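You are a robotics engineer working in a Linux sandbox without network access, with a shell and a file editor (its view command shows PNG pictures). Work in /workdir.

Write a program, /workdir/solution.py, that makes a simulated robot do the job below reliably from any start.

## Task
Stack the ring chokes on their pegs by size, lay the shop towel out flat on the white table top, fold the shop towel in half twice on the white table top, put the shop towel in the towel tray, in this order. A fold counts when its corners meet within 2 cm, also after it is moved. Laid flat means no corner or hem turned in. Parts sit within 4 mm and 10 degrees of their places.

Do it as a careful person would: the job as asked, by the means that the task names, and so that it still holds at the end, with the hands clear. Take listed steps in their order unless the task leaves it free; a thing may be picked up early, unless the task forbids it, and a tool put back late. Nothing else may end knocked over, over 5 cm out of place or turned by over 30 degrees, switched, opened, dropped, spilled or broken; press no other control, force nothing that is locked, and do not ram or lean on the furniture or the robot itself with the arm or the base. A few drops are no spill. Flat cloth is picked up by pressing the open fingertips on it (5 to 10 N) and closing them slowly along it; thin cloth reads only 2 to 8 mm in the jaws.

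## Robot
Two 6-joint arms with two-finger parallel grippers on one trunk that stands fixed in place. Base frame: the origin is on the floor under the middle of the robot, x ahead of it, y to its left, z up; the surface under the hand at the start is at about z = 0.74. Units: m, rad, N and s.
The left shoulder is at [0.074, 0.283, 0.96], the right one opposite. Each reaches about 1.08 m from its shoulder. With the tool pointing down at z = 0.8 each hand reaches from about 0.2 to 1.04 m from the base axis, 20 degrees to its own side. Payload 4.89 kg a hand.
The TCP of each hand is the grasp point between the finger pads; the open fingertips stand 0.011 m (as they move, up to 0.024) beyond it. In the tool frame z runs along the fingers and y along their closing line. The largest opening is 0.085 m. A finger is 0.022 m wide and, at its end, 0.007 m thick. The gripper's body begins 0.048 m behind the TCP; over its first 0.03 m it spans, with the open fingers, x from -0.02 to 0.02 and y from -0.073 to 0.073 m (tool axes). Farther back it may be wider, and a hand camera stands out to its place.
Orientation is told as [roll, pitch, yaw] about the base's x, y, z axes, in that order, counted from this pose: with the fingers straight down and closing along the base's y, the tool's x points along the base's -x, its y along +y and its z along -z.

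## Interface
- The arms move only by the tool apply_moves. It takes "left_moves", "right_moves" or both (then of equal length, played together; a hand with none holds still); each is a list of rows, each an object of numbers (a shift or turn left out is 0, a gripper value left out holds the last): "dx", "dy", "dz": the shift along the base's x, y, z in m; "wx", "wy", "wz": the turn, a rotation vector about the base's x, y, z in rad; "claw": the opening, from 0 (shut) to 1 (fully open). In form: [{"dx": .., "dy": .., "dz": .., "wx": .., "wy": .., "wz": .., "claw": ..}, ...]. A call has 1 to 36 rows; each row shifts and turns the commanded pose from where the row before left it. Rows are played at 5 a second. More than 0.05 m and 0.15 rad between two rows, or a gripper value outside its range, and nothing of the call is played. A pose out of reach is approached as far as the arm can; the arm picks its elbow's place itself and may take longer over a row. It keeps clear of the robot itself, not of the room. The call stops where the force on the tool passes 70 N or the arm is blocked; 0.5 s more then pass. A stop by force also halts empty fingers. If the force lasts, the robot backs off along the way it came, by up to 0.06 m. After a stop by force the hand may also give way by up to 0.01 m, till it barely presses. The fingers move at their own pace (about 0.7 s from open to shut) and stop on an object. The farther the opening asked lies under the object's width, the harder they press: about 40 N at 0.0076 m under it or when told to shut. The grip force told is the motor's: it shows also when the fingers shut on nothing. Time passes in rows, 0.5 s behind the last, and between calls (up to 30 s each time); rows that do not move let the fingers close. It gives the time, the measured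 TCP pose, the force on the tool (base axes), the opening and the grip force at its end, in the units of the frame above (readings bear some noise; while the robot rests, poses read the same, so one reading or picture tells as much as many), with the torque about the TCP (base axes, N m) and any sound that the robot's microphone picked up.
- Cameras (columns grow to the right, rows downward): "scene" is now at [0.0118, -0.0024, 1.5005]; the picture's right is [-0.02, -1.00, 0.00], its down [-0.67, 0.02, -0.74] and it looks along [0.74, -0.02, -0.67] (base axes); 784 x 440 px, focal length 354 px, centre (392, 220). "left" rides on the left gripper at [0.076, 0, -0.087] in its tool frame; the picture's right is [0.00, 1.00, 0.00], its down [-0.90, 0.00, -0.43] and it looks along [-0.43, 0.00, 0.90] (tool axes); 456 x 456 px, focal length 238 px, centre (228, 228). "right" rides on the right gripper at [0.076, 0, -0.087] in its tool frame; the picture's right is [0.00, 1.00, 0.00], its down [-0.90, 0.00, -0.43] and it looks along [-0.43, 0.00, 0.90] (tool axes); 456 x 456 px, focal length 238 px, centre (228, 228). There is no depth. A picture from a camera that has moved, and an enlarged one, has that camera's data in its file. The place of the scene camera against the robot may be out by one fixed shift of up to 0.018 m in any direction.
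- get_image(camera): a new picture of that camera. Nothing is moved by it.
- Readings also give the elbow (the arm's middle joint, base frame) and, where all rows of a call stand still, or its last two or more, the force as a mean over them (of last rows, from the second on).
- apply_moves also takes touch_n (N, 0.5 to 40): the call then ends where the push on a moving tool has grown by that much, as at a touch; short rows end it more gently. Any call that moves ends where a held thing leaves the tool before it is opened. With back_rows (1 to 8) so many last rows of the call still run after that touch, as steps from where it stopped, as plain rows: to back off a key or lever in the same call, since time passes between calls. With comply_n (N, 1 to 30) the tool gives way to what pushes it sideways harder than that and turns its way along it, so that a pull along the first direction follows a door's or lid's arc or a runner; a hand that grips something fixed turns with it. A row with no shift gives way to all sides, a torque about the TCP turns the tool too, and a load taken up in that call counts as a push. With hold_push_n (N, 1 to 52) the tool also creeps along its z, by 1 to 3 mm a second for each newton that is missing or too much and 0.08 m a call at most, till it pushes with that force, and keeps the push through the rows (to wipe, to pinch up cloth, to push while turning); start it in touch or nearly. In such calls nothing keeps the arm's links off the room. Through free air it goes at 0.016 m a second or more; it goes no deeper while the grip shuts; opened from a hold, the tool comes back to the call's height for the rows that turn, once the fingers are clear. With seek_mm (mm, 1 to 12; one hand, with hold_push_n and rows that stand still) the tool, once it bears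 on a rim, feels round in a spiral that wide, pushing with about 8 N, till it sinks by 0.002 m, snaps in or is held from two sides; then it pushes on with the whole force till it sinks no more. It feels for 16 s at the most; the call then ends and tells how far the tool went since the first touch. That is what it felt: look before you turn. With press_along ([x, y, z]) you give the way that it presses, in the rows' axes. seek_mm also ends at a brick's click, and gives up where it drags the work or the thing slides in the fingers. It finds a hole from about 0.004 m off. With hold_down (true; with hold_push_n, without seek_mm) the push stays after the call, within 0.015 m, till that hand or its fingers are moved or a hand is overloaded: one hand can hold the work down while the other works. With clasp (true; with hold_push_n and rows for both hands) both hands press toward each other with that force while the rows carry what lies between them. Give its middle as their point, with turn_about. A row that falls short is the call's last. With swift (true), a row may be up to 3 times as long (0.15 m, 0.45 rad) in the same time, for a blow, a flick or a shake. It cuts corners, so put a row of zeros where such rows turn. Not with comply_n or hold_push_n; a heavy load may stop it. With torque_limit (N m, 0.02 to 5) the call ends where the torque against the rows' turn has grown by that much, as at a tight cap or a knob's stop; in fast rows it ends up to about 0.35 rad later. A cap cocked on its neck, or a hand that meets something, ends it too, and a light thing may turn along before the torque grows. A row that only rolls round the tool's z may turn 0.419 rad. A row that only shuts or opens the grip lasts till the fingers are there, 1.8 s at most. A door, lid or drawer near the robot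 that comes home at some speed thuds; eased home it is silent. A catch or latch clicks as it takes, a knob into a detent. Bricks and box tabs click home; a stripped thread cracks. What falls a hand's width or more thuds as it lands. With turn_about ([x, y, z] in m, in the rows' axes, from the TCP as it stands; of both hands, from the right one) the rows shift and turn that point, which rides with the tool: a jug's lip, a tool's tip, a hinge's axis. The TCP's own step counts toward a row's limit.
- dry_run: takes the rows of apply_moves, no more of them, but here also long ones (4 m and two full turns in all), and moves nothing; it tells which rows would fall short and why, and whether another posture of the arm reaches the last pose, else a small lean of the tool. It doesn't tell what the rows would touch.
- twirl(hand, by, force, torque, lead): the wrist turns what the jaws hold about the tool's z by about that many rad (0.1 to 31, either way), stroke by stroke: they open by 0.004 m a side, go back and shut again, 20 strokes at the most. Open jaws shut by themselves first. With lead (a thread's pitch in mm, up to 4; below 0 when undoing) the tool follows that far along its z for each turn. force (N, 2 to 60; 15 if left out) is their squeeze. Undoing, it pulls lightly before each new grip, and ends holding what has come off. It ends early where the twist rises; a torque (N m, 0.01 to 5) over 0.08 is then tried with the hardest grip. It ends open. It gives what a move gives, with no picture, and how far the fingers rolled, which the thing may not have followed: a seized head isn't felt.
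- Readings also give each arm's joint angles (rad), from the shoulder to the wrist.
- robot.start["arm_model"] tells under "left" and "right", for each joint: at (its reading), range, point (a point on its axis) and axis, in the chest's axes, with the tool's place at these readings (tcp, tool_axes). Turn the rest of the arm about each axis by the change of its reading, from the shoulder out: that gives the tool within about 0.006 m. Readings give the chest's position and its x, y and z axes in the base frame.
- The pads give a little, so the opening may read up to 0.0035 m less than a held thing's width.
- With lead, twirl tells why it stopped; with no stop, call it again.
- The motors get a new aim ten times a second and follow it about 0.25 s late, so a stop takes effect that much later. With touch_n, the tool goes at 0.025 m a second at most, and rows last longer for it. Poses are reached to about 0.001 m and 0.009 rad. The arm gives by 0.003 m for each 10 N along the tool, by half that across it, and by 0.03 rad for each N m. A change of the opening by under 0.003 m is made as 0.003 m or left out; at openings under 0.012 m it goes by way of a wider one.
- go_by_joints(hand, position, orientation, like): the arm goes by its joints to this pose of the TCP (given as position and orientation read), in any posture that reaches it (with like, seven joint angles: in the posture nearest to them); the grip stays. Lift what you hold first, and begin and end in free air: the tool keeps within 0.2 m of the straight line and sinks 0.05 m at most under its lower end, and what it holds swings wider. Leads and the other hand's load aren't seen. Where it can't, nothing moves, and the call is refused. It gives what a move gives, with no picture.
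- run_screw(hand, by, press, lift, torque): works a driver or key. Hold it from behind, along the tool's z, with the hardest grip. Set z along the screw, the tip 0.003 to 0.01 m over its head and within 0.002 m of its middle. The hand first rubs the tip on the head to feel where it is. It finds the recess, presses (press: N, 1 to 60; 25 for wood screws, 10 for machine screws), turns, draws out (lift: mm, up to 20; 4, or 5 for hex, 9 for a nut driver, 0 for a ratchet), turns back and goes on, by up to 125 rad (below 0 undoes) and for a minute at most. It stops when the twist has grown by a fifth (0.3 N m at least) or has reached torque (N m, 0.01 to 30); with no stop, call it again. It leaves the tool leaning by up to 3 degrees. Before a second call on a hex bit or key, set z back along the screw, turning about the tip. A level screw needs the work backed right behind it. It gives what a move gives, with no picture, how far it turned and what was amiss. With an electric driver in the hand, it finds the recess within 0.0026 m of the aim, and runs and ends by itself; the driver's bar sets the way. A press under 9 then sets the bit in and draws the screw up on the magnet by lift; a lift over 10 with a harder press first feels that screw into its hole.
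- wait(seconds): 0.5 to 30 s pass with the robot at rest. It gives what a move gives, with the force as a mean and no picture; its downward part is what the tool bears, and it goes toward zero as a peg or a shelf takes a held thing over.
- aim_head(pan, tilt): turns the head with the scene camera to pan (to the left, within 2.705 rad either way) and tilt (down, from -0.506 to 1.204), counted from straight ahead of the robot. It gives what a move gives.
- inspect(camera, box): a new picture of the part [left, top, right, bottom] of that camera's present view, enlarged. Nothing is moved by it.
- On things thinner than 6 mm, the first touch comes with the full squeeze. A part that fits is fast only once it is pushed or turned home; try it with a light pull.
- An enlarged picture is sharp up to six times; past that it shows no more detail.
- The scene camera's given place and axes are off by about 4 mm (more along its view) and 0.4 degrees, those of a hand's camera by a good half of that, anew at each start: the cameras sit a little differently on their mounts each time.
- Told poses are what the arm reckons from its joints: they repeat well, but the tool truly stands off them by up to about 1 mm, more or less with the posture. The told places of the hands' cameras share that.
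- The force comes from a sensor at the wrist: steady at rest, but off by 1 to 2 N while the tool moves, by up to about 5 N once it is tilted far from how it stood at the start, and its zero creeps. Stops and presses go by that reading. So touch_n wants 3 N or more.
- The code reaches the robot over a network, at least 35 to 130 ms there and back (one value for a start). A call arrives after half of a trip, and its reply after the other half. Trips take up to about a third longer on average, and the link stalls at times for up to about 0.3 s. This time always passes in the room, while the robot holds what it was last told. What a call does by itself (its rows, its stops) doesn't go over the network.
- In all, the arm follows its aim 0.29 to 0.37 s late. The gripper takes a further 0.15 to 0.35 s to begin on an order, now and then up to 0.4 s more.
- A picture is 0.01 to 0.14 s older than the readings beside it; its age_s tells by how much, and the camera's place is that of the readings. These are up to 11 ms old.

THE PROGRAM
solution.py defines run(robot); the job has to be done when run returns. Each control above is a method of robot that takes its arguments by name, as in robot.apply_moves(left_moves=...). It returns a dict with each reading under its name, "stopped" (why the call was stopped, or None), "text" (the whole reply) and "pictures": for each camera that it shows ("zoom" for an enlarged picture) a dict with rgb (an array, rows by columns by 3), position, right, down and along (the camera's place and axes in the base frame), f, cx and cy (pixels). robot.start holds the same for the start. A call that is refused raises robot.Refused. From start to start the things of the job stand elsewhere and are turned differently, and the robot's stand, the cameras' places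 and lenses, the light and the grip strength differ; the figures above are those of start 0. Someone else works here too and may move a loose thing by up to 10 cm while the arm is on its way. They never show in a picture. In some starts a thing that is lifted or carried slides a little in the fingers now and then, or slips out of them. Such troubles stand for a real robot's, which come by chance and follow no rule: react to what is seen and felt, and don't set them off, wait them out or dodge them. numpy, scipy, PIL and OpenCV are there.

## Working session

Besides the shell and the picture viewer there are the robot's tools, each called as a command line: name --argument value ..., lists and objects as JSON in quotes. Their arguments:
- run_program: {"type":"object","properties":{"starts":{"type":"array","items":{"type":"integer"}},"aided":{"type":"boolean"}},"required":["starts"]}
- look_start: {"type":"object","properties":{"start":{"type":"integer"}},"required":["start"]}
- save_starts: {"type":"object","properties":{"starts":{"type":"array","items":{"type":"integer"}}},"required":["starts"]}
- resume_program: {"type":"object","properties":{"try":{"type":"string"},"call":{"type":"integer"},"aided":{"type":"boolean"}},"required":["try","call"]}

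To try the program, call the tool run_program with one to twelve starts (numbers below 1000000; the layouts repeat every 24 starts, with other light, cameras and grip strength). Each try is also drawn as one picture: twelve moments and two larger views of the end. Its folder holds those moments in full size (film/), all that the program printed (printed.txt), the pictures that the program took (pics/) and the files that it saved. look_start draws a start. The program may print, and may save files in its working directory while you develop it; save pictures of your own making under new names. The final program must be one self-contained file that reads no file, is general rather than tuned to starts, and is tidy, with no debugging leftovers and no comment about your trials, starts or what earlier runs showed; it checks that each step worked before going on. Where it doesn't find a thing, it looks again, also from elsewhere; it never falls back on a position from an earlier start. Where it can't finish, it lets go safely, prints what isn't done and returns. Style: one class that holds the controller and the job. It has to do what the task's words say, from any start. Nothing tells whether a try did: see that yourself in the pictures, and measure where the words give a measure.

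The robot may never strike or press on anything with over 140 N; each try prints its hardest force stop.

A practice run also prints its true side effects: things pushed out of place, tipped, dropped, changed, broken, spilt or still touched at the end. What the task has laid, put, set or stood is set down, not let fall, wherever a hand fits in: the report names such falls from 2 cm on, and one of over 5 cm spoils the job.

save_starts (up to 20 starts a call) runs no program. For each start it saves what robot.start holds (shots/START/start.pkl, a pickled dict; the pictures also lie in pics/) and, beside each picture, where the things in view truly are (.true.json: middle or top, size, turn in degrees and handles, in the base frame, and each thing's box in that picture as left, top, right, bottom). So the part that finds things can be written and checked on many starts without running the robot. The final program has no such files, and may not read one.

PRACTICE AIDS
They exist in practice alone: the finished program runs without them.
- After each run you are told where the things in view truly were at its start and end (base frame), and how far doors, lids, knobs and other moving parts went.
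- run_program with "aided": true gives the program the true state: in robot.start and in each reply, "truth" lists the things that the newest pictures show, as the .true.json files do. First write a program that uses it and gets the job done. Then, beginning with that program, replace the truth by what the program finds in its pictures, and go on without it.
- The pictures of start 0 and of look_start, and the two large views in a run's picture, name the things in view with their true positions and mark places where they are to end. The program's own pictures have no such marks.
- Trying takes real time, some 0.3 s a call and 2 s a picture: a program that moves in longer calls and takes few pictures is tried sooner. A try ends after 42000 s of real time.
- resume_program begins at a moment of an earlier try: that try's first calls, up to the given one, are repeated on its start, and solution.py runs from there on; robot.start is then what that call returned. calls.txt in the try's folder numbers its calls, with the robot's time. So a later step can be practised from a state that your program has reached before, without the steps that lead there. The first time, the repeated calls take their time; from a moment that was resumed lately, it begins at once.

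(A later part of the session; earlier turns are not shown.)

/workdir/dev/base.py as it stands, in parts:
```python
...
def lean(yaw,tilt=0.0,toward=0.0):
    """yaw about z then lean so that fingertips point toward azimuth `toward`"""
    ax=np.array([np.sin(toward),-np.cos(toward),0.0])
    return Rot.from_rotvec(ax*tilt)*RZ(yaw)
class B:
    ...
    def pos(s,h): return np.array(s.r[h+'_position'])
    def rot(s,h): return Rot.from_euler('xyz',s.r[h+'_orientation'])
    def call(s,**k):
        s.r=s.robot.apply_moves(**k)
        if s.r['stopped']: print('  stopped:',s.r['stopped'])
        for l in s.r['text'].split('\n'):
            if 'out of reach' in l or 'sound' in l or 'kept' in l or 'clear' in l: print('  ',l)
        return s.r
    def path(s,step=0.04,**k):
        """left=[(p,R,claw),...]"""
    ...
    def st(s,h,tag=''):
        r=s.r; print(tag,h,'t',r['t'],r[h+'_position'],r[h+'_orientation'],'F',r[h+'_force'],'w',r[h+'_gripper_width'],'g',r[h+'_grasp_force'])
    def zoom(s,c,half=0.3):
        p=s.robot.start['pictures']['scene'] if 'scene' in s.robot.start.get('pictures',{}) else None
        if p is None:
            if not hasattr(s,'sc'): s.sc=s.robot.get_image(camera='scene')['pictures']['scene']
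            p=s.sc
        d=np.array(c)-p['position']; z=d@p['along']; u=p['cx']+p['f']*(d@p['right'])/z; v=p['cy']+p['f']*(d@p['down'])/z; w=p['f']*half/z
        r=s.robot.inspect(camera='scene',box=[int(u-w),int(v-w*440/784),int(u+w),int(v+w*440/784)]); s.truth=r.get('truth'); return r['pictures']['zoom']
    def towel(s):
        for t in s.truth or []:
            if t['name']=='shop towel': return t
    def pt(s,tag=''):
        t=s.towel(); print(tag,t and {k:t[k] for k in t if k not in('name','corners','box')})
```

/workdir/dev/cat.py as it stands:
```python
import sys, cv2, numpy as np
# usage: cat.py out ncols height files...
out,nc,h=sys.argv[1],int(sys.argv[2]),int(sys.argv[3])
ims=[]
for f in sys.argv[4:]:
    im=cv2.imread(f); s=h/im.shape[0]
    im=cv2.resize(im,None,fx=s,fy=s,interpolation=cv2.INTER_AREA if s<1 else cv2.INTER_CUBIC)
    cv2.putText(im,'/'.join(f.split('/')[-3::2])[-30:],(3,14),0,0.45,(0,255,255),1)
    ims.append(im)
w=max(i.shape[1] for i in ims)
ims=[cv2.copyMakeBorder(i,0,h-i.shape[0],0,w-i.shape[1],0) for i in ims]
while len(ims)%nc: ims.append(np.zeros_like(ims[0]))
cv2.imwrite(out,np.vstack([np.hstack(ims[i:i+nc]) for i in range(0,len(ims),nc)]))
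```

View /workdir/dev/v.png

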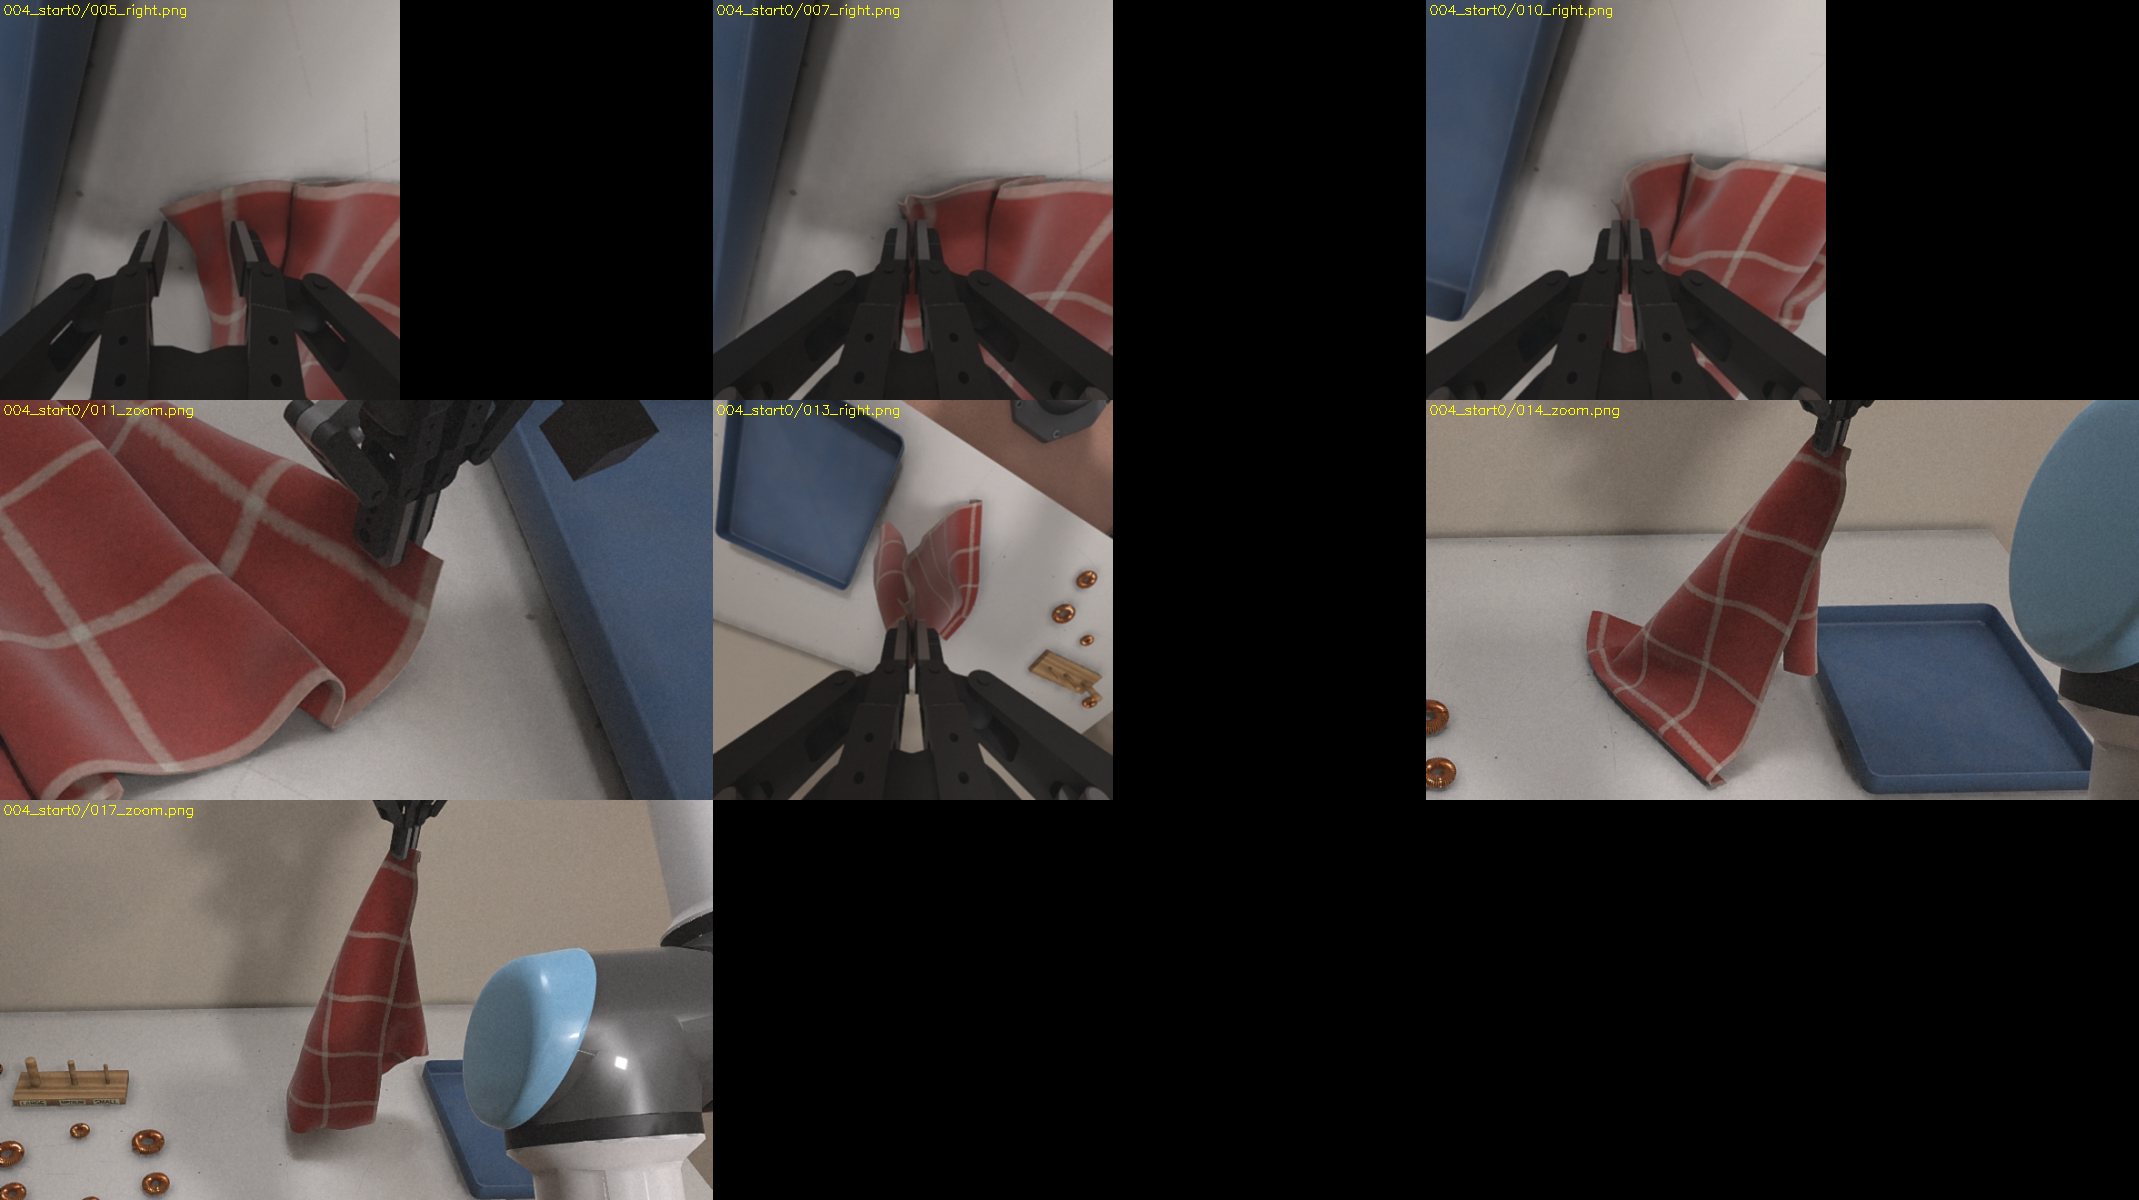

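```bash
cd /workdir && cat >> dev/base.py <<'E'
    def pinch(s,G,op=0.45,push=7,n=8):
        """G: hand->(xy,R)"""
        s.path(**{h:[([p[0],p[1],max(0.83,s.pos(h)[2]-0.1)],R,op),([p[0],p[1],0.785],R),([p[0],p[1],0.771],R)] for h,(p,R) in G.items()})
        s.call(**{h+'_moves':[{}]*4 for h in G},hold_push_n=push)
        for h in G: s.st(h,'down')
        s.call(**{h+'_moves':[{'claw':float(c)} for c in np.linspace(op,0,n)]+[{}]*2 for h in G},hold_push_n=push)
        for h in G: s.st(h,'shut')
    def park(s):
        s.path(left=[(s.pos('left')+[0,0,0.08],),([0.6,0.42,0.98],lean(0))],right=[(s.pos('right')+[0,0,0.08],),([0.55,-0.62,0.98],lean(0))],step=0.048)
E
cat > dev/e2.py <<'E'
def run(robot):
    T=time.time()
    b=B(robot); b.pt()
    t=b.towel(); C=np.array(t['own_corners']); O=np.array(t['corners'])
    c=C[1]; e1=C[2]-C[1]; e1/=np.linalg.norm(e1); e2=np.array([-e1[1],e1[0],0])
    yaw=np.arctan2(e1[1],e1[0])
    o=O[np.argmin(np.linalg.norm(O-C[0],axis=1))]
    pr=c+0.012*e1+0.016*e2; pl=o+0.012*e1-0.016*e2
    b.pinch({'left':(pl,lean(yaw-np.pi/2)),'right':(pr,lean(yaw+np.pi/2))})
    print('real',time.time()-T)
    yc=-0.12
    RL,RR=lean(-np.pi/2),lean(np.pi/2)
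    b.path(left=[(b.pos('left')+[0,0,0.04],),([0.68,yc+0.16,0.95],RL),([0.64,yc+0.17,1.10],RL)],right=[(b.pos('right')+[0,0,0.04],),([0.68,yc-0.16,0.95],RR),([0.64,yc-0.17,1.10],RR)],step=0.03)
    b.st('left');b.st('right')
    print('real',time.time()-T)
    b.path(left=[([0.64,yc+0.225,1.10],RL)],right=[([0.64,yc-0.225,1.10],RR)],step=0.003,touch_n=3)
    b.st('left');b.st('right')
    b.zoom([0.64,yc,0.92],0.45); b.pt('hang')
    yl,yr=b.pos('left')[1]-0.002,b.pos('right')[1]+0.002
    W=[(0.64,1.085,0),(0.70,1.03,0),(0.80,0.94,0),(0.90,0.83,0.1),(0.94,0.78,0.15),(0.95,0.77,0.15)]
    b.path(left=[([x,yl,z],lean(-np.pi/2,a)) for x,z,a in W],right=[([x,yr,z],lean(np.pi/2,a)) for x,z,a in W],step=0.025)
    b.st('left');b.st('right')
    b.call(left_moves=[{'claw':0.35}]*3,right_moves=[{'claw':0.35}]*3)
    b.park()
    print('real',time.time()-T)
    b.zoom([0.8,yc,0.74],0.4); b.pt('laid')
E
cat dev/base.py dev/e2.py > solution.py
```

```text
(no output)
```

run_program --starts '[12,6,3]' --aided true

```text
start 12: the program ran to its end; ended at 35 s after 10 calls; force stops 0; side effects: none; picture: runs/005_start12/film.png
truly, at the start (base frame, m): large ring choke middle [0.652, 0.371, 0.749], turned -78.0 degrees; large ring choke middle [0.735, 0.246, 0.749], turned -69.0 degrees; large ring choke middle [0.784, 0.124, 0.749], turned 151.0 degrees; medium ring choke middle [0.642, 0.234, 0.748], turned -81.0 degrees; medium ring choke middle [0.753, 0.04, 0.748], turned -172.0 degrees; medium ring choke middle [0.816, 0.343, 0.748], turned -74.0 degrees; small ring choke middle [0.653, 0.167, 0.746], turned 36.0 degrees; small ring choke middle [0.737, 0.381, 0.746], turned -95.0 degrees; small ring choke middle [0.82, 0.229, 0.746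], turned -113.0 degrees; shop towel middle [0.825, -0.192, 0.746], its own corners [[0.622, -0.159, 0.741], [0.731, -0.37, 0.741], [1.031, -0.237, 0.741], [0.935, -0.04, 0.741]], 46% lying open; white table top top [0.89, -0.13, 0.74], turned -90.0 degrees; towel tray top [0.795, -0.535, 0.744], turned -90.0 degrees
truly, at the end (base frame, m): large ring choke middle [0.652, 0.371, 0.749], turned -78.0 degrees; large ring choke middle [0.735, 0.246, 0.749], turned -69.0 degrees; large ring choke middle [0.784, 0.124, 0.749], turned 151.0 degrees; medium ring choke middle [0.642, 0.234, 0.748], turned -81.0 degrees; medium ring choke middle [0.753, 0.04, 0.748], turned -172.0 degrees; medium ring choke middle [0.816, 0.343, 0.748], turned -74.0 degrees; small ring choke middle [0.653, 0.167, 0.746], turned 36.0 degrees; small ring choke middle [0.737, 0.381, 0.746], turned -95.0 degrees; small ring choke middle [0.82, 0.229, 0.746], turned -113.0 degrees; shop towel middle [0.82, -0.118, 0.742], its own corners [[0.982, 0.121, 0.741], [0.99, -0.331, 0.743], [0.65, -0.348, 0.741], [0.703, 0.077, 0.742]], 94% lying open; white table top top [0.89, -0.13, 0.74], turned -90.0 degrees; towel tray top [0.795, -0.535, 0.744], turned -90.0 degrees; towel tray middle [0.795, -0.535, 0.757], turned -90.0 degrees
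 {'centre': [0.825, -0.192, 0.746], 'top_z': 0.764, 'own_corners': [[0.622, -0.159, 0.741], [0.731, -0.37, 0.741], [1.031, -0.237, 0.741], [0.935, -0.04, 0.741]], 'lies_open': 0.46}
down left t 6.5 [0.6444, -0.1393, 0.7643] [0.003, -0.002, -1.154] F [-1.1, 1.3, 7.3] w 0.0388 g 0.5
down right t 6.5 [0.7362, -0.35, 0.7644] [-0.005, -0.002, 1.986] F [-1.0, 0.6, 3.7] w 0.038 g 0.1
shut left t 15.3 [0.6444, -0.1401, 0.7664] [-0.002, -0.002, -1.15] F [-1.3, -0.7, 7.2] w 0.0084 g 30.9
shut right t 15.3 [0.737, -0.3502, 0.7658] [-0.004, -0.005, 1.984] F [1.6, 0.3, 6.4] w 0.0036 g 4.9
real 165.84776711463928
 left t 19.2 [0.6405, 0.0509, 1.096] [0.004, 0.005, -1.573] F [0.1, 0.4, -0.5] w 0.0032 g 8.3
 right t 19.2 [0.6387, -0.2899, 1.0961] [0.003, 0.003, 1.573] F [0.4, -0.1, -0.4] w 0.0036 g 4.2
real 222.93789410591125
  stopped: stopped in row 14 (left hand): the force on the tool changed by as much as was asked; the commanded pose now lies on the row's line, as far along as the tool got
 left t 22.4 [0.6397, 0.0823, 1.0986] [0.004, 0.0, -1.573] F [-0.3, -1.6, -0.1] w 0.0032 g 8.5
 right t 22.4 [0.6397, -0.3217, 1.0985] [0.005, 0.003, 1.573] F [-0.4, 0.8, -0.1] w 0.0036 g 4.8
hang {'centre': [0.642, -0.119, 0.927], 'top_z': 1.087, 'own_corners': [[0.627, 0.094, 1.064], [0.639, -0.329, 1.079], [0.601, -0.302, 0.766], [0.621, 0.073, 0.753]], 'lies_open': 0.09}
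 left t 27.5 [0.9506, 0.0799, 0.7722] [0.146, 0.0, -1.573] F [-1.6, -0.7, 4.6] w 0.0036 g 11.1
 right t 27.5 [0.9503, -0.3202, 0.771] [-0.148, 0.0, 1.572] F [-0.3, 0.6, 1.0] w 0.0036 g 4.6
real 396.388959646225
laid {'centre': [0.82, -0.118, 0.742], 'top_z': 0.763, 'own_corners': [[0.982, 0.121, 0.741], [0.99, -0.331, 0.743], [0.65, -0.348, 0.741], [0.703, 0.077, 0.742]], 'lies_open': 0.94}

start 6: the program ran to its end; ended at 29 s after 10 calls; force stops 0; side effects: none; picture: runs/005_start6/film.png
truly, at the start (base frame, m): large ring choke middle [0.653, 0.364, 0.749], turned 96.0 degrees; large ring choke middle [0.754, 0.308, 0.749], turned 64.0 degrees; large ring choke middle [0.9, 0.084, 0.749], turned -156.0 degrees; medium ring choke middle [0.655, 0.26, 0.748], turned -96.0 degrees; medium ring choke middle [0.749, 0.108, 0.748], turned -80.0 degrees; medium ring choke middle [0.883, 0.42, 0.748], turned 32.0 degrees; small ring choke middle [0.685, 0.093, 0.746], turned -154.0 degrees; small ring choke middle [0.724, 0.41, 0.746], turned 85.0 degrees; small ring choke middle [0.803, 0.183, 0.746], turned -65.0 degrees; shop towel middle [0.85, -0.111, 0.746], its own corners [[0.681, 0.006, 0.741], [0.689, -0.232, 0.741], [1.016, -0.24, 0.741], [1.014, -0.023, 0.741]], 45% lying open; white table top top [0.89, -0.13, 0.74], turned -90.0 degrees; towel tray top [0.795, -0.535, 0.744], turned -90.0 degrees
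truly, at the end (base frame, m): large ring choke middle [0.653, 0.364, 0.749], turned 96.0 degrees; large ring choke middle [0.754, 0.308, 0.749], turned 64.0 degrees; large ring choke middle [0.896, 0.083, 0.749], turned -155.0 degrees; medium ring choke middle [0.655, 0.26, 0.748], turned -96.0 degrees; medium ring choke middle [0.749, 0.108, 0.748], turned -80.0 degrees; medium ring choke middle [0.883, 0.42, 0.748], turned 32.0 degrees; small ring choke middle [0.685, 0.093, 0.746], turned -154.0 degrees; small ring choke middle [0.724, 0.41, 0.746], turned 85.0 degrees; small ring choke middle [0.803, 0.183, 0.746], turned -65.0 degrees; shop towel middle [0.731, 0.051, 0.757], its own corners [[0.977, 0.125, 0.741], [0.692, -0.011, 0.753], [0.626, -0.125, 0.751], [0.705, 0.15, 0.741]], 33% lying open; white table top top [0.89, -0.13, 0.74], turned -90.0 degrees; towel tray top [0.795, -0.535, 0.744], turned -90.0 degrees; towel tray middle [0.795, -0.535, 0.757], turned -90.0 degrees
 {'centre': [0.85, -0.111, 0.746], 'top_z': 0.763, 'own_corners': [[0.681, 0.006, 0.741], [0.689, -0.232, 0.741], [1.016, -0.24, 0.741], [1.014, -0.023, 0.741]], 'lies_open': 0.45}
down left t 6.1 [0.7096, 0.0143, 0.7642] [0.005, 0.001, -1.592] F [-1.1, 1.5, 8.8] w 0.0386 g 1.6
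down right t 6.1 [0.7015, -0.2157, 0.7637] [-0.01, -0.002, 1.547] F [-0.5, -0.7, 6.2] w 0.0382 g 0.0
shut left t 11.2 [0.7102, 0.0142, 0.7665] [0.003, -0.004, -1.594] F [1.1, -0.9, 7.0] w 0.0086 g 24.6
shut right t 11.2 [0.7025, -0.2156, 0.7654] [-0.003, -0.003, 1.543] F [1.7, -0.1, 6.1] w 0.0086 g 14.9
real 105.61329674720764
 left t 14.8 [0.6385, 0.0507, 1.095] [-0.003, 0.005, -1.578] F [-0.5, 0.7, -1.4] w 0.0086 g 24.7
 right t 14.8 [0.639, -0.2903, 1.0973] [0.0, 0.002, 1.569] F [0.2, -0.1, -0.2] w 0.0082 g 13.8
real 163.32044005393982
  stopped: stopped in row 16 (right hand): the held thing left the tool; the commanded pose is now the measured one
 left t 18.4 [0.6408, 0.0957, 1.0999] [-0.003, 0.005, -1.569] F [-0.3, -0.1, -0.5] w 0.0027 g 11.4
 right t 18.4 [0.6404, -0.3352, 1.0991] [0.0, 0.002, 1.576] F [0.3, 0.0, 0.2] w 0.0 g 14.7
hang {'centre': [0.639, 0.054, 0.84], 'top_z': 1.087, 'own_corners': [[0.648, 0.128, 1.057], [0.678, -0.017, 0.765], [0.627, -0.129, 0.75], [0.701, 0.098, 0.756]], 'lies_open': 0.14}
 left t 23.4 [0.95, 0.0939, 0.772] [0.148, 0.002, -1.571] F [-0.5, 0.0, 3.2] w 0.0027 g 11.1
 right t 23.4 [0.9501, -0.333, 0.7695] [-0.146, 0.0, 1.571] F [0.2, 0.3, 0.5] w 0.0 g 20.4
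real 353.63914132118225
laid {'centre': [0.731, 0.051, 0.757], 'top_z': 0.801, 'own_corners': [[0.977, 0.125, 0.741], [0.692, -0.011, 0.753], [0.626, -0.125, 0.751], [0.705, 0.15, 0.741]], 'lies_open': 0.33}

start 3: the program ran to its end; ended at 28 s after 10 calls; force stops 0; side effects: none; picture: runs/005_start3/film.png
truly, at the start (base frame, m): large ring choke middle [0.65, 0.452, 0.749], turned 166.0 degrees; large ring choke middle [0.82, 0.327, 0.749], turned -83.0 degrees; large ring choke middle [0.739, 0.07, 0.749], turned -51.0 degrees; medium ring choke middle [0.647, 0.37, 0.748], turned -44.0 degrees; medium ring choke middle [0.746, 0.186, 0.748], turned -67.0 degrees; medium ring choke middle [0.829, 0.411, 0.748], turned 34.0 degrees; small ring choke middle [0.651, 0.132, 0.746], turned -77.0 degrees; small ring choke middle [0.737, 0.292, 0.746], turned -118.0 degrees; small ring choke middle [0.814, 0.231, 0.746], turned -66.0 degrees; shop towel middle [0.901, -0.111, 0.746], its own corners [[0.751, 0.03, 0.741], [0.721, -0.201, 0.741], [1.046, -0.26, 0.741], [1.077, -0.047, 0.741]], 45% lying open; white table top top [0.89, -0.13, 0.74], turned -90.0 degrees; towel tray top [0.795, -0.535, 0.744], turned -90.0 degrees
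truly, at the end (base frame, m): large ring choke middle [0.65, 0.452, 0.749], turned 166.0 degrees; large ring choke middle [0.82, 0.327, 0.749], turned -83.0 degrees; large ring choke middle [0.738, 0.071, 0.749], turned -51.0 degrees; medium ring choke middle [0.647, 0.37, 0.748], turned -44.0 degrees; medium ring choke middle [0.746, 0.186, 0.748], turned -67.0 degrees; medium ring choke middle [0.829, 0.411, 0.748], turned 34.0 degrees; small ring choke middle [0.651, 0.132, 0.746], turned -77.0 degrees; small ring choke middle [0.737, 0.292, 0.746], turned -118.0 degrees; small ring choke middle [0.814, 0.231, 0.746], turned -66.0 degrees; shop towel middle [0.823, -0.115, 0.744], its own corners [[0.962, 0.114, 0.765], [0.955, -0.32, 0.768], [0.649, -0.339, 0.742], [0.702, 0.082, 0.741]], 84% lying open; white table top top [0.89, -0.13, 0.74], turned -90.0 degrees; towel tray top [0.795, -0.535, 0.744], turned -90.0 degrees; towel tray middle [0.795, -0.535, 0.757], turned -90.0 degrees
 {'centre': [0.901, -0.111, 0.746], 'top_z': 0.764, 'own_corners': [[0.751, 0.03, 0.741], [0.721, -0.201, 0.741], [1.046, -0.26, 0.741], [1.077, -0.047, 0.741]], 'lies_open': 0.45}
down left t 6.3 [0.7806, 0.0342, 0.7643] [0.009, 0.0, -1.749] F [-0.2, 1.7, 9.4] w 0.0391 g 0.9
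down right t 6.3 [0.7366, -0.1873, 0.7646] [-0.007, 0.002, 1.389] F [-0.8, -1.0, 7.0] w 0.0384 g 0.6
shut left t 10.8 [0.7814, 0.0342, 0.7662] [0.005, -0.003, -1.747] F [0.8, 0.7, 6.2] w 0.008 g 32.1
shut right t 10.8 [0.7372, -0.1876, 0.766] [-0.004, -0.005, 1.388] F [0.7, -1.3, 7.2] w 0.0029 g 35.3
real 96.70412421226501
 left t 14.5 [0.638, 0.0507, 1.0952] [-0.009, 0.002, -1.576] F [0.6, 0.2, -1.4] w 0.0076 g 31.5
 right t 14.5 [0.6381, -0.2901, 1.0966] [0.005, 0.007, 1.574] F [-0.7, 0.8, -0.6] w 0.0029 g 35.4
real 150.64918327331543
  stopped: stopped in row 13 (left hand): the force on the tool changed by as much as was asked; the commanded pose now lies on the row's line, as far along as the tool got
 left t 17.9 [0.6396, 0.0809, 1.0989] [0.002, 0.0, -1.567] F [0.1, -0.8, -1.0] w 0.0076 g 31.1
 right t 17.9 [0.6396, -0.3204, 1.099] [0.005, 0.007, 1.574] F [-1.2, 1.4, -0.5] w 0.0029 g 34.5
hang {'centre': [0.646, -0.119, 0.929], 'top_z': 1.092, 'own_corners': [[0.621, 0.081, 1.073], [0.639, -0.332, 1.092], [0.601, -0.301, 0.766], [0.634, 0.077, 0.755]], 'lies_open': 0.1}
 left t 23.0 [0.9497, 0.0792, 0.7704] [0.148, 0.0, -1.574] F [-0.2, -0.4, 1.1] w 0.0076 g 31.3
 right t 23.0 [0.9499, -0.3192, 0.7706] [-0.157, -0.003, 1.569] F [-0.7, 0.3, -0.1] w 0.0029 g 35.0
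real 338.3335716724396
laid {'centre': [0.823, -0.115, 0.744], 'top_z': 0.778, 'own_corners': [[0.962, 0.114, 0.765], [0.955, -0.32, 0.768], [0.649, -0.339, 0.742], [0.702, 0.082, 0.741]], 'lies_open': 0.84}
```

```bash
cd /workdir; python3 dev/cat.py dev/v.png 2 400 $(for R in $(ls -d runs/* | tail -3); do ls $R/pics/*.png | grep -v 000_; done)
```

```text
(no output)
```

View /workdir/dev/v.png

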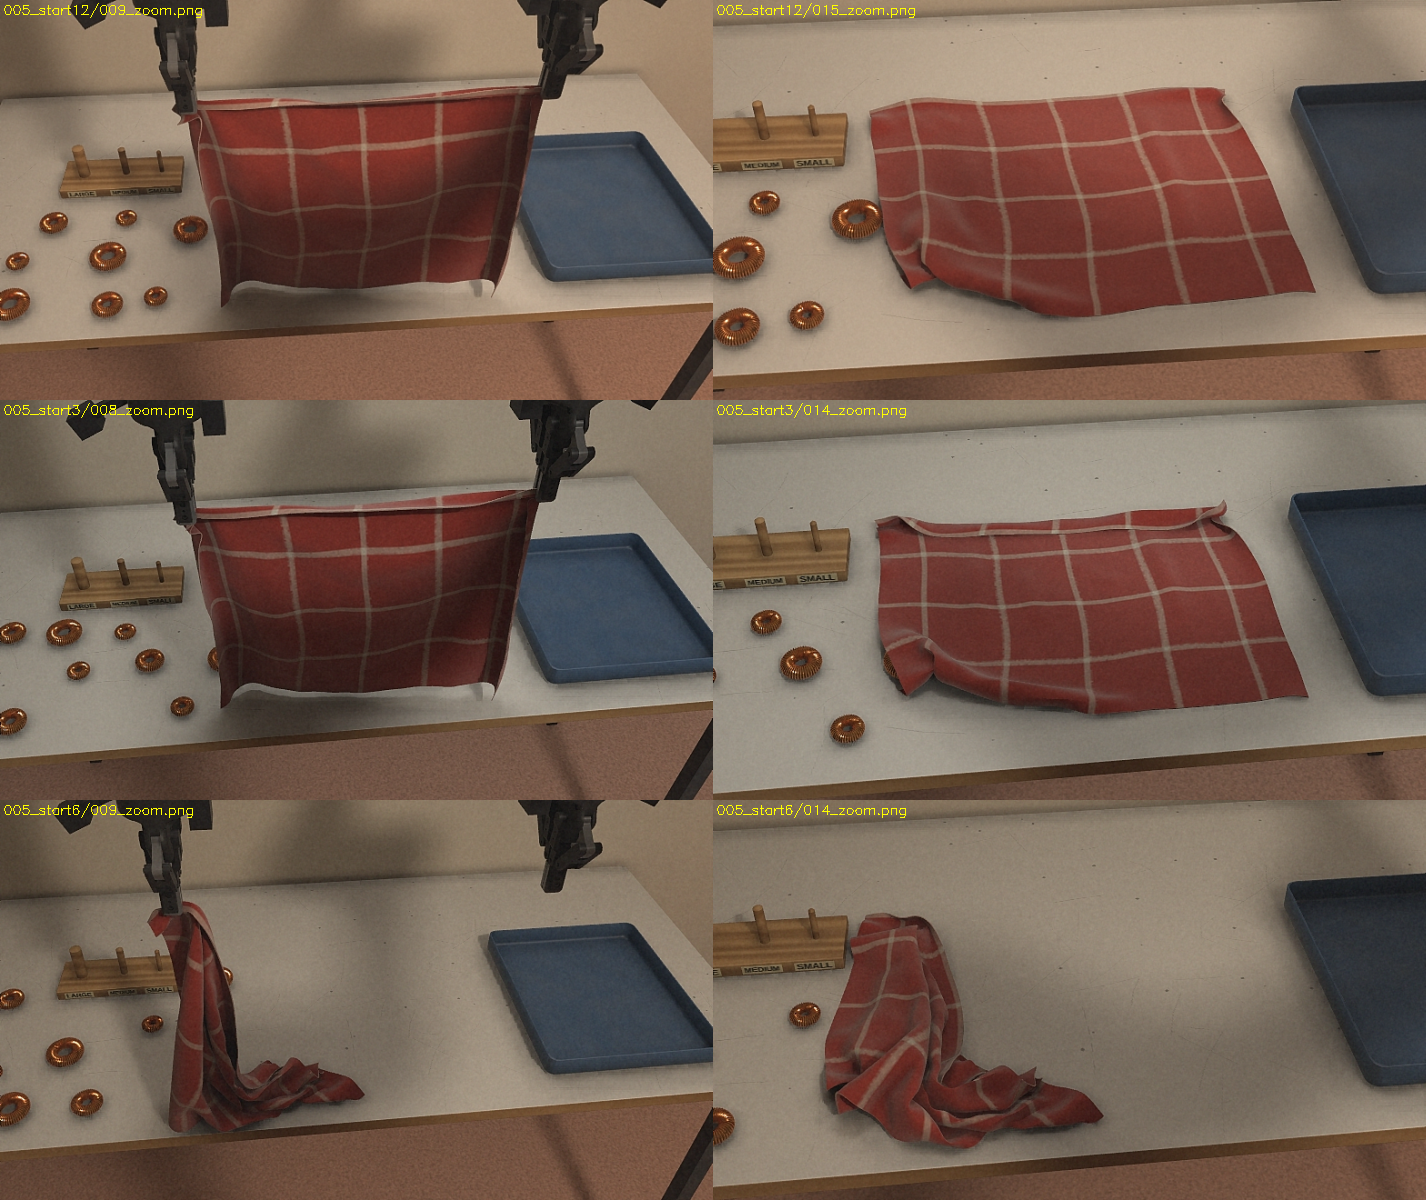

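```bash
cd /workdir
cat > dev/ik.py <<'E'
import pickle, numpy as np, sys
from scipy.spatial.transform import Rotation as Rot
from scipy.optimize import least_squares
sys.path.insert(0,'dev')
from base import lean
D=pickle.load(open('shots/0/start.pkl','rb'))
J=[0,1,3,4,5,6]
def fk(h,q):
    m=D['arm_model'][h]; R=np.eye(3); t=np.zeros(3); pts=[]
    for j,a in zip(J,q):
        p=np.array(m['point'][j]); ax=np.array(m['axis'][j]); pts.append(R@p+t+[0,0,.96])
        Q=Rot.from_rotvec(ax/np.linalg.norm(ax)*(a-m['at'][j])).as_matrix()
        t=t+R@(p-Q@p); R=R@Q
    return R@np.array(m['tcp'])+t+[0,0,.96], R@np.array(m['tool_axes']).T, pts
R0=np.diag([-1.,1,-1])
def ik(h,p,R):
    m=D['arm_model'][h]; T=R.as_matrix()@R0
    lo=np.array([m['range'][j][0] for j in J]); hi=np.array([m['range'][j][1] for j in J]); lo[2]=0.07
    def f(q):
        a,B,_=fk(h,q); return np.r_[a-p,0.3*Rot.from_matrix(B@T.T).as_rotvec()]
    best=None
    for q6 in(0,2,-2):
        q0=np.array([m['at'][j] for j in J]); q0[5]=q6
        r=least_squares(f,q0,bounds=(lo,hi))
        if best is None or r.cost<best.cost-1e-9: best=r
    return best.x,np.linalg.norm(best.fun)
if __name__=='__main__':
    m=D['arm_model']['left']; P=np.array(m['point']); print(np.linalg.norm(np.diff(P[[0,1,3,4,5,6]],axis=0),axis=1))
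    d=np.radians
    for h,p,yaw,t,tw in [('left',[.94,.09,.765],-90,0,0),('left',[.94,.09,.765],-90,5,0),('left',[.94,.09,.765],-90,10,0),('left',[.94,.09,.765],-90,15,-90),('left',[.94,.09,.765],-90,25,-90),('left',[.94,.09,.765],-70,15,-70),('left',[.94,.09,.765],-45,10,-45),('left',[.94,.09,.765],0,10,0),('right',[.95,-.35,.765],90,0,0),('left',[.93,.09,1.09],-90,45,0),('left',[.85,.09,1.09],-90,20,0),('left',[.79,.09,.765],-90,-25,0),('left',[.923,.18,.80],90,0,0),('left',[.923,.18,.86],90,0,0),('left',[1.008,.464,.765],0,10,0),('right',[.705,.10,.765],0,0,0)]:
        q,e=ik(h,np.array(p),lean(d(yaw),d(t),d(tw))); print(h,p,yaw,t,tw,np.round(q,2),'err %.4f'%e)
E
python3 dev/ik.py; pip list 2>/dev/null | head -30
```

```text
[0.13801192 0.44468302 0.3920741  0.12694696 0.14142906]
left [0.94, 0.09, 0.765] -90 0 0 [ 0.21  1.48  0.07  1.58  1.57 -1.36] err 0.0115
left [0.94, 0.09, 0.765] -90 5 0 [ 0.22  1.41  0.23  1.73  1.59 -1.35] err 0.0000
left [0.94, 0.09, 0.765] -90 10 0 [ 0.23  1.3   0.49  1.96  1.61 -1.35] err 0.0000
left [0.94, 0.09, 0.765] -90 15 -90 [ 0.15  1.41  0.25  1.7   1.31 -1.42] err 0.0000
left [0.94, 0.09, 0.765] -90 25 -90 [ 0.11  1.35  0.42  1.81  1.14 -1.45] err 0.0000
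left [0.94, 0.09, 0.765] -70 15 -70 [ 0.16  1.3   0.5   1.93  1.34 -1.05] err 0.0000
left [0.94, 0.09, 0.765] -45 10 -45 [ 0.19  1.3   0.48  1.93  1.47 -0.59] err 0.0000
left [0.94, 0.09, 0.765] 0 10 0 [0.23 1.3  0.49 1.96 1.61 0.22] err 0.0000
right [0.95, -0.35, 0.765] 90 0 0 [-0.07  1.24  0.57  1.81  1.57 -1.64] err 0.0000
left [0.93, 0.09, 1.09] -90 45 0 [ 0.27  0.79  0.95  2.51  1.76 -1.38] err 0.0000
left [0.85, 0.09, 1.09] -90 20 0 [ 0.26  0.73  0.83  1.89  1.66 -1.32] err 0.0000
left [0.79, 0.09, 0.765] -90 -25 0 [ 0.23  1.28  0.44  1.29  1.48 -1.36] err 0.0000
left [0.923, 0.18, 0.8] 90 0 0 [0.12 1.22 0.52 1.74 1.57 1.69] err 0.0000
left [0.923, 0.18, 0.86] 90 0 0 [0.12 1.19 0.43 1.62 1.57 1.69] err 0.0000
left [1.008, 0.464, 0.765] 0 10 0 [-0.2   1.34  0.42  1.93  1.54 -0.19] err 0.0000
right [0.705, 0.1, 0.765] 0 0 0 [0.52 1.03 0.99 2.02 1.57 0.52] err 0.0000
```

```bash
cd /workdir && python3 - <<'E'
import pickle
m={pickle.load(open(f'shots/{s}/start.pkl','rb'))['left_position'][0]+pickle.load(open(f'shots/{s}/start.pkl','rb'))['right_position'][0]*1e-4:s for s in range(24)}
open('dev/base.py','a').write(f'''
    def start_no(s):
        M={ {round(k,8):v for k,v in m.items()} }
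        k=s.robot.start['left_position'][0]+s.robot.start['right_position'][0]*1e-4
        return M[min(M,key=lambda a:abs(a-k))]
    def tips(s,step=0.025,**k):
        for h in('left','right'):
            if h in k: k[h]=[(np.array(w[0])-0.024*w[1].apply([0,0,-1]),)+tuple(w[1:]) for w in k[h]]
        s.path(step=step,**k)
    def tip(s,h): return s.pos(h)+0.024*s.rot(h).apply([0,0,-1])
    def corners(s):
        return np.array(s.towel()['own_corners'])
import builtins
_log=open('log.txt','w')
def print(*a): builtins.print(*a,file=_log,flush=True)
''')
E
cat > dev/e3.py <<'E'
d=np.radians
def release(b,hs,op=0.2,back=0.03):
    b.call(**{h+'_moves':[{'claw':op}] for h in hs})
    b.path(step=0.015,**{h:[(b.pos(h)-back*b.rot(h).apply([0,0,-1]),)] for h in hs})
def run(robot):
    T=time.time()
    b=B(robot); b.pt(); n=b.start_no()
    op,ins,tilt,ins2={12:(0.3,0.004,45,0.010),6:(0.45,0.004,45,0.006),3:(0.3,0.008,30,0.014),8:(0.3,0.0,45,0.004),10:(0.2,0.004,60,0.010),16:(0.45,0.010,45,0.02)}[n]
    t=b.towel(); C=np.array(t['own_corners']); O=np.array(t['corners'])
    c=C[1]; e1=C[2]-C[1]; e1/=np.linalg.norm(e1); e2=np.array([-e1[1],e1[0],0])
    yaw=np.arctan2(e1[1],e1[0])
    o=O[np.argmin(np.linalg.norm(O-C[0],axis=1))]
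    pr=c+ins*e1+0.012*e2; pl=o+0.008*e1-0.014*e2
    b.pinch({'left':(pl,lean(yaw-np.pi/2)),'right':(pr,lean(yaw+np.pi/2))},op=op,n=5)
    yc=-0.12; w=0.195
    L=lambda a:lean(-np.pi/2,d(a)); R=lambda a:lean(np.pi/2,d(a))
    b.tips(left=[(b.tip('left')+[0,0,0.04],b.rot('left')),([0.80,yc+0.16,0.92],L(20)),([0.94,yc+w,1.07],L(45))],right=[(b.tip('right')+[0,0,0.04],b.rot('right')),([0.80,yc-0.16,0.92],R(20)),([0.94,yc-w,1.07],R(45))],step=0.035)
    b.st('left');b.st('right')
    b.zoom([0.9,yc,0.9],0.45); b.pt('hang')
    W=[(0.93,1.04,45),(0.80,0.92,45),(0.68,0.79,tilt),(0.65,0.758,tilt),(0.625,0.753,tilt)]
    b.tips(left=[([x,yc+w,z],L(a)) for x,z,a in W],right=[([x,yc-w,z],R(a)) for x,z,a in W])
    b.st('left');b.st('right')
    release(b,['left','right']); b.park()
    b.zoom([0.8,yc,0.74],0.4); b.pt('laid')
    for k in range(1):
        C=b.corners(); e1=C[2]-C[1]; e1/=np.linalg.norm(e1); e2=np.array([-e1[1],e1[0],0]); yaw=np.arctan2(e1[1],e1[0])
        if b.towel()['lies_open']>0.97: break
        b.pinch({'left':(C[0]+ins*e1-0.012*e2,lean(yaw-np.pi/2)),'right':(C[1]+ins*e1+0.012*e2,lean(yaw+np.pi/2))},op=op,n=5)
        w=0.211
        b.tips(left=[(b.tip('left')+[0,0,0.04],b.rot('left')),([0.80,yc+w-.005,0.92],L(20)),([0.94,yc+w,1.07],L(45))],right=[(b.tip('right')+[0,0,0.04],b.rot('right')),([0.80,yc-w+.005,0.92],R(20)),([0.94,yc-w,1.07],R(45))],step=0.035)
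        b.zoom([0.9,yc,0.9],0.45); b.pt('hang')
        b.tips(left=[([x,yc+w,z],L(a)) for x,z,a in W],right=[([x,yc-w,z],R(a)) for x,z,a in W])
        release(b,['left','right']); b.park()
        b.zoom([0.8,yc,0.74],0.4); b.pt('laid')
    # fold 1
    C=b.corners(); e1=C[2]-C[1]; e1/=np.linalg.norm(e1); e2=np.array([-e1[1],e1[0],0]); yaw=np.arctan2(e1[1],e1[0])
    pl=C[3]-ins*e1-0.012*e2; pr=C[2]-ins*e1+0.012*e2
    b.pinch({'left':(pl,lean(d(-70),d(14),d(-70))),'right':(pr,lean(yaw+np.pi/2))},op=op,n=5)
    fl=0.012
    ql=C[0]+fl*e1-0.012*e2; qr=C[1]+fl*e1+0.012*e2
    W=[(0.1,0.04,10),(0.4,0.125,25),(0.6,0.125,35),(0.9,0.04,tilt),(1.0,0.016,tilt)]
    b.tips(left=[(np.r_[(pl+(ql-pl)*u)[:2],0.74+z],L(a)) for u,z,a in W],right=[(np.r_[(pr+(qr-pr)*u)[:2],0.74+z],R(a)) for u,z,a in W])
    b.st('left');b.st('right')
    release(b,['left','right']); b.park()
    b.zoom([0.75,yc,0.74],0.35); b.pt('fold1')
    # fold 2
    C=b.corners(); e2=C[0]+C[3]-C[1]-C[2]; e2[2]=0; e2/=np.linalg.norm(e2); e1=np.array([e2[1],-e2[0],0]); yaw=np.arctan2(e1[1],e1[0])
    p=(C[0]+C[3])/2+0.08*e1-ins2*e2; q=(C[1]+C[2])/2+0.08*e1+0.018*e2
    b.pinch({'right':(p,lean(yaw))},op=0.45,n=5)
    W=[(0.1,0.05,10),(0.4,0.17,25),(0.6,0.17,35),(0.9,0.055,tilt),(1.0,0.02,tilt)]
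    W=[(np.r_[(p+(q-p)*u)[:2],0.74+z],lean(yaw,d(a),yaw+np.pi/2)) for u,z,a in W]
    b.tips(right=W[:3]); b.zoom([0.75,yc,0.8],0.35)
    b.tips(right=W[3:]); b.st('right')
    release(b,['right']); b.park()
    b.zoom([0.72,yc-0.1,0.74],0.25); b.pt('fold2')
    print('real',time.time()-T)
E
cat dev/base.py dev/e3.py > solution.py
```

```text
(no output)
```

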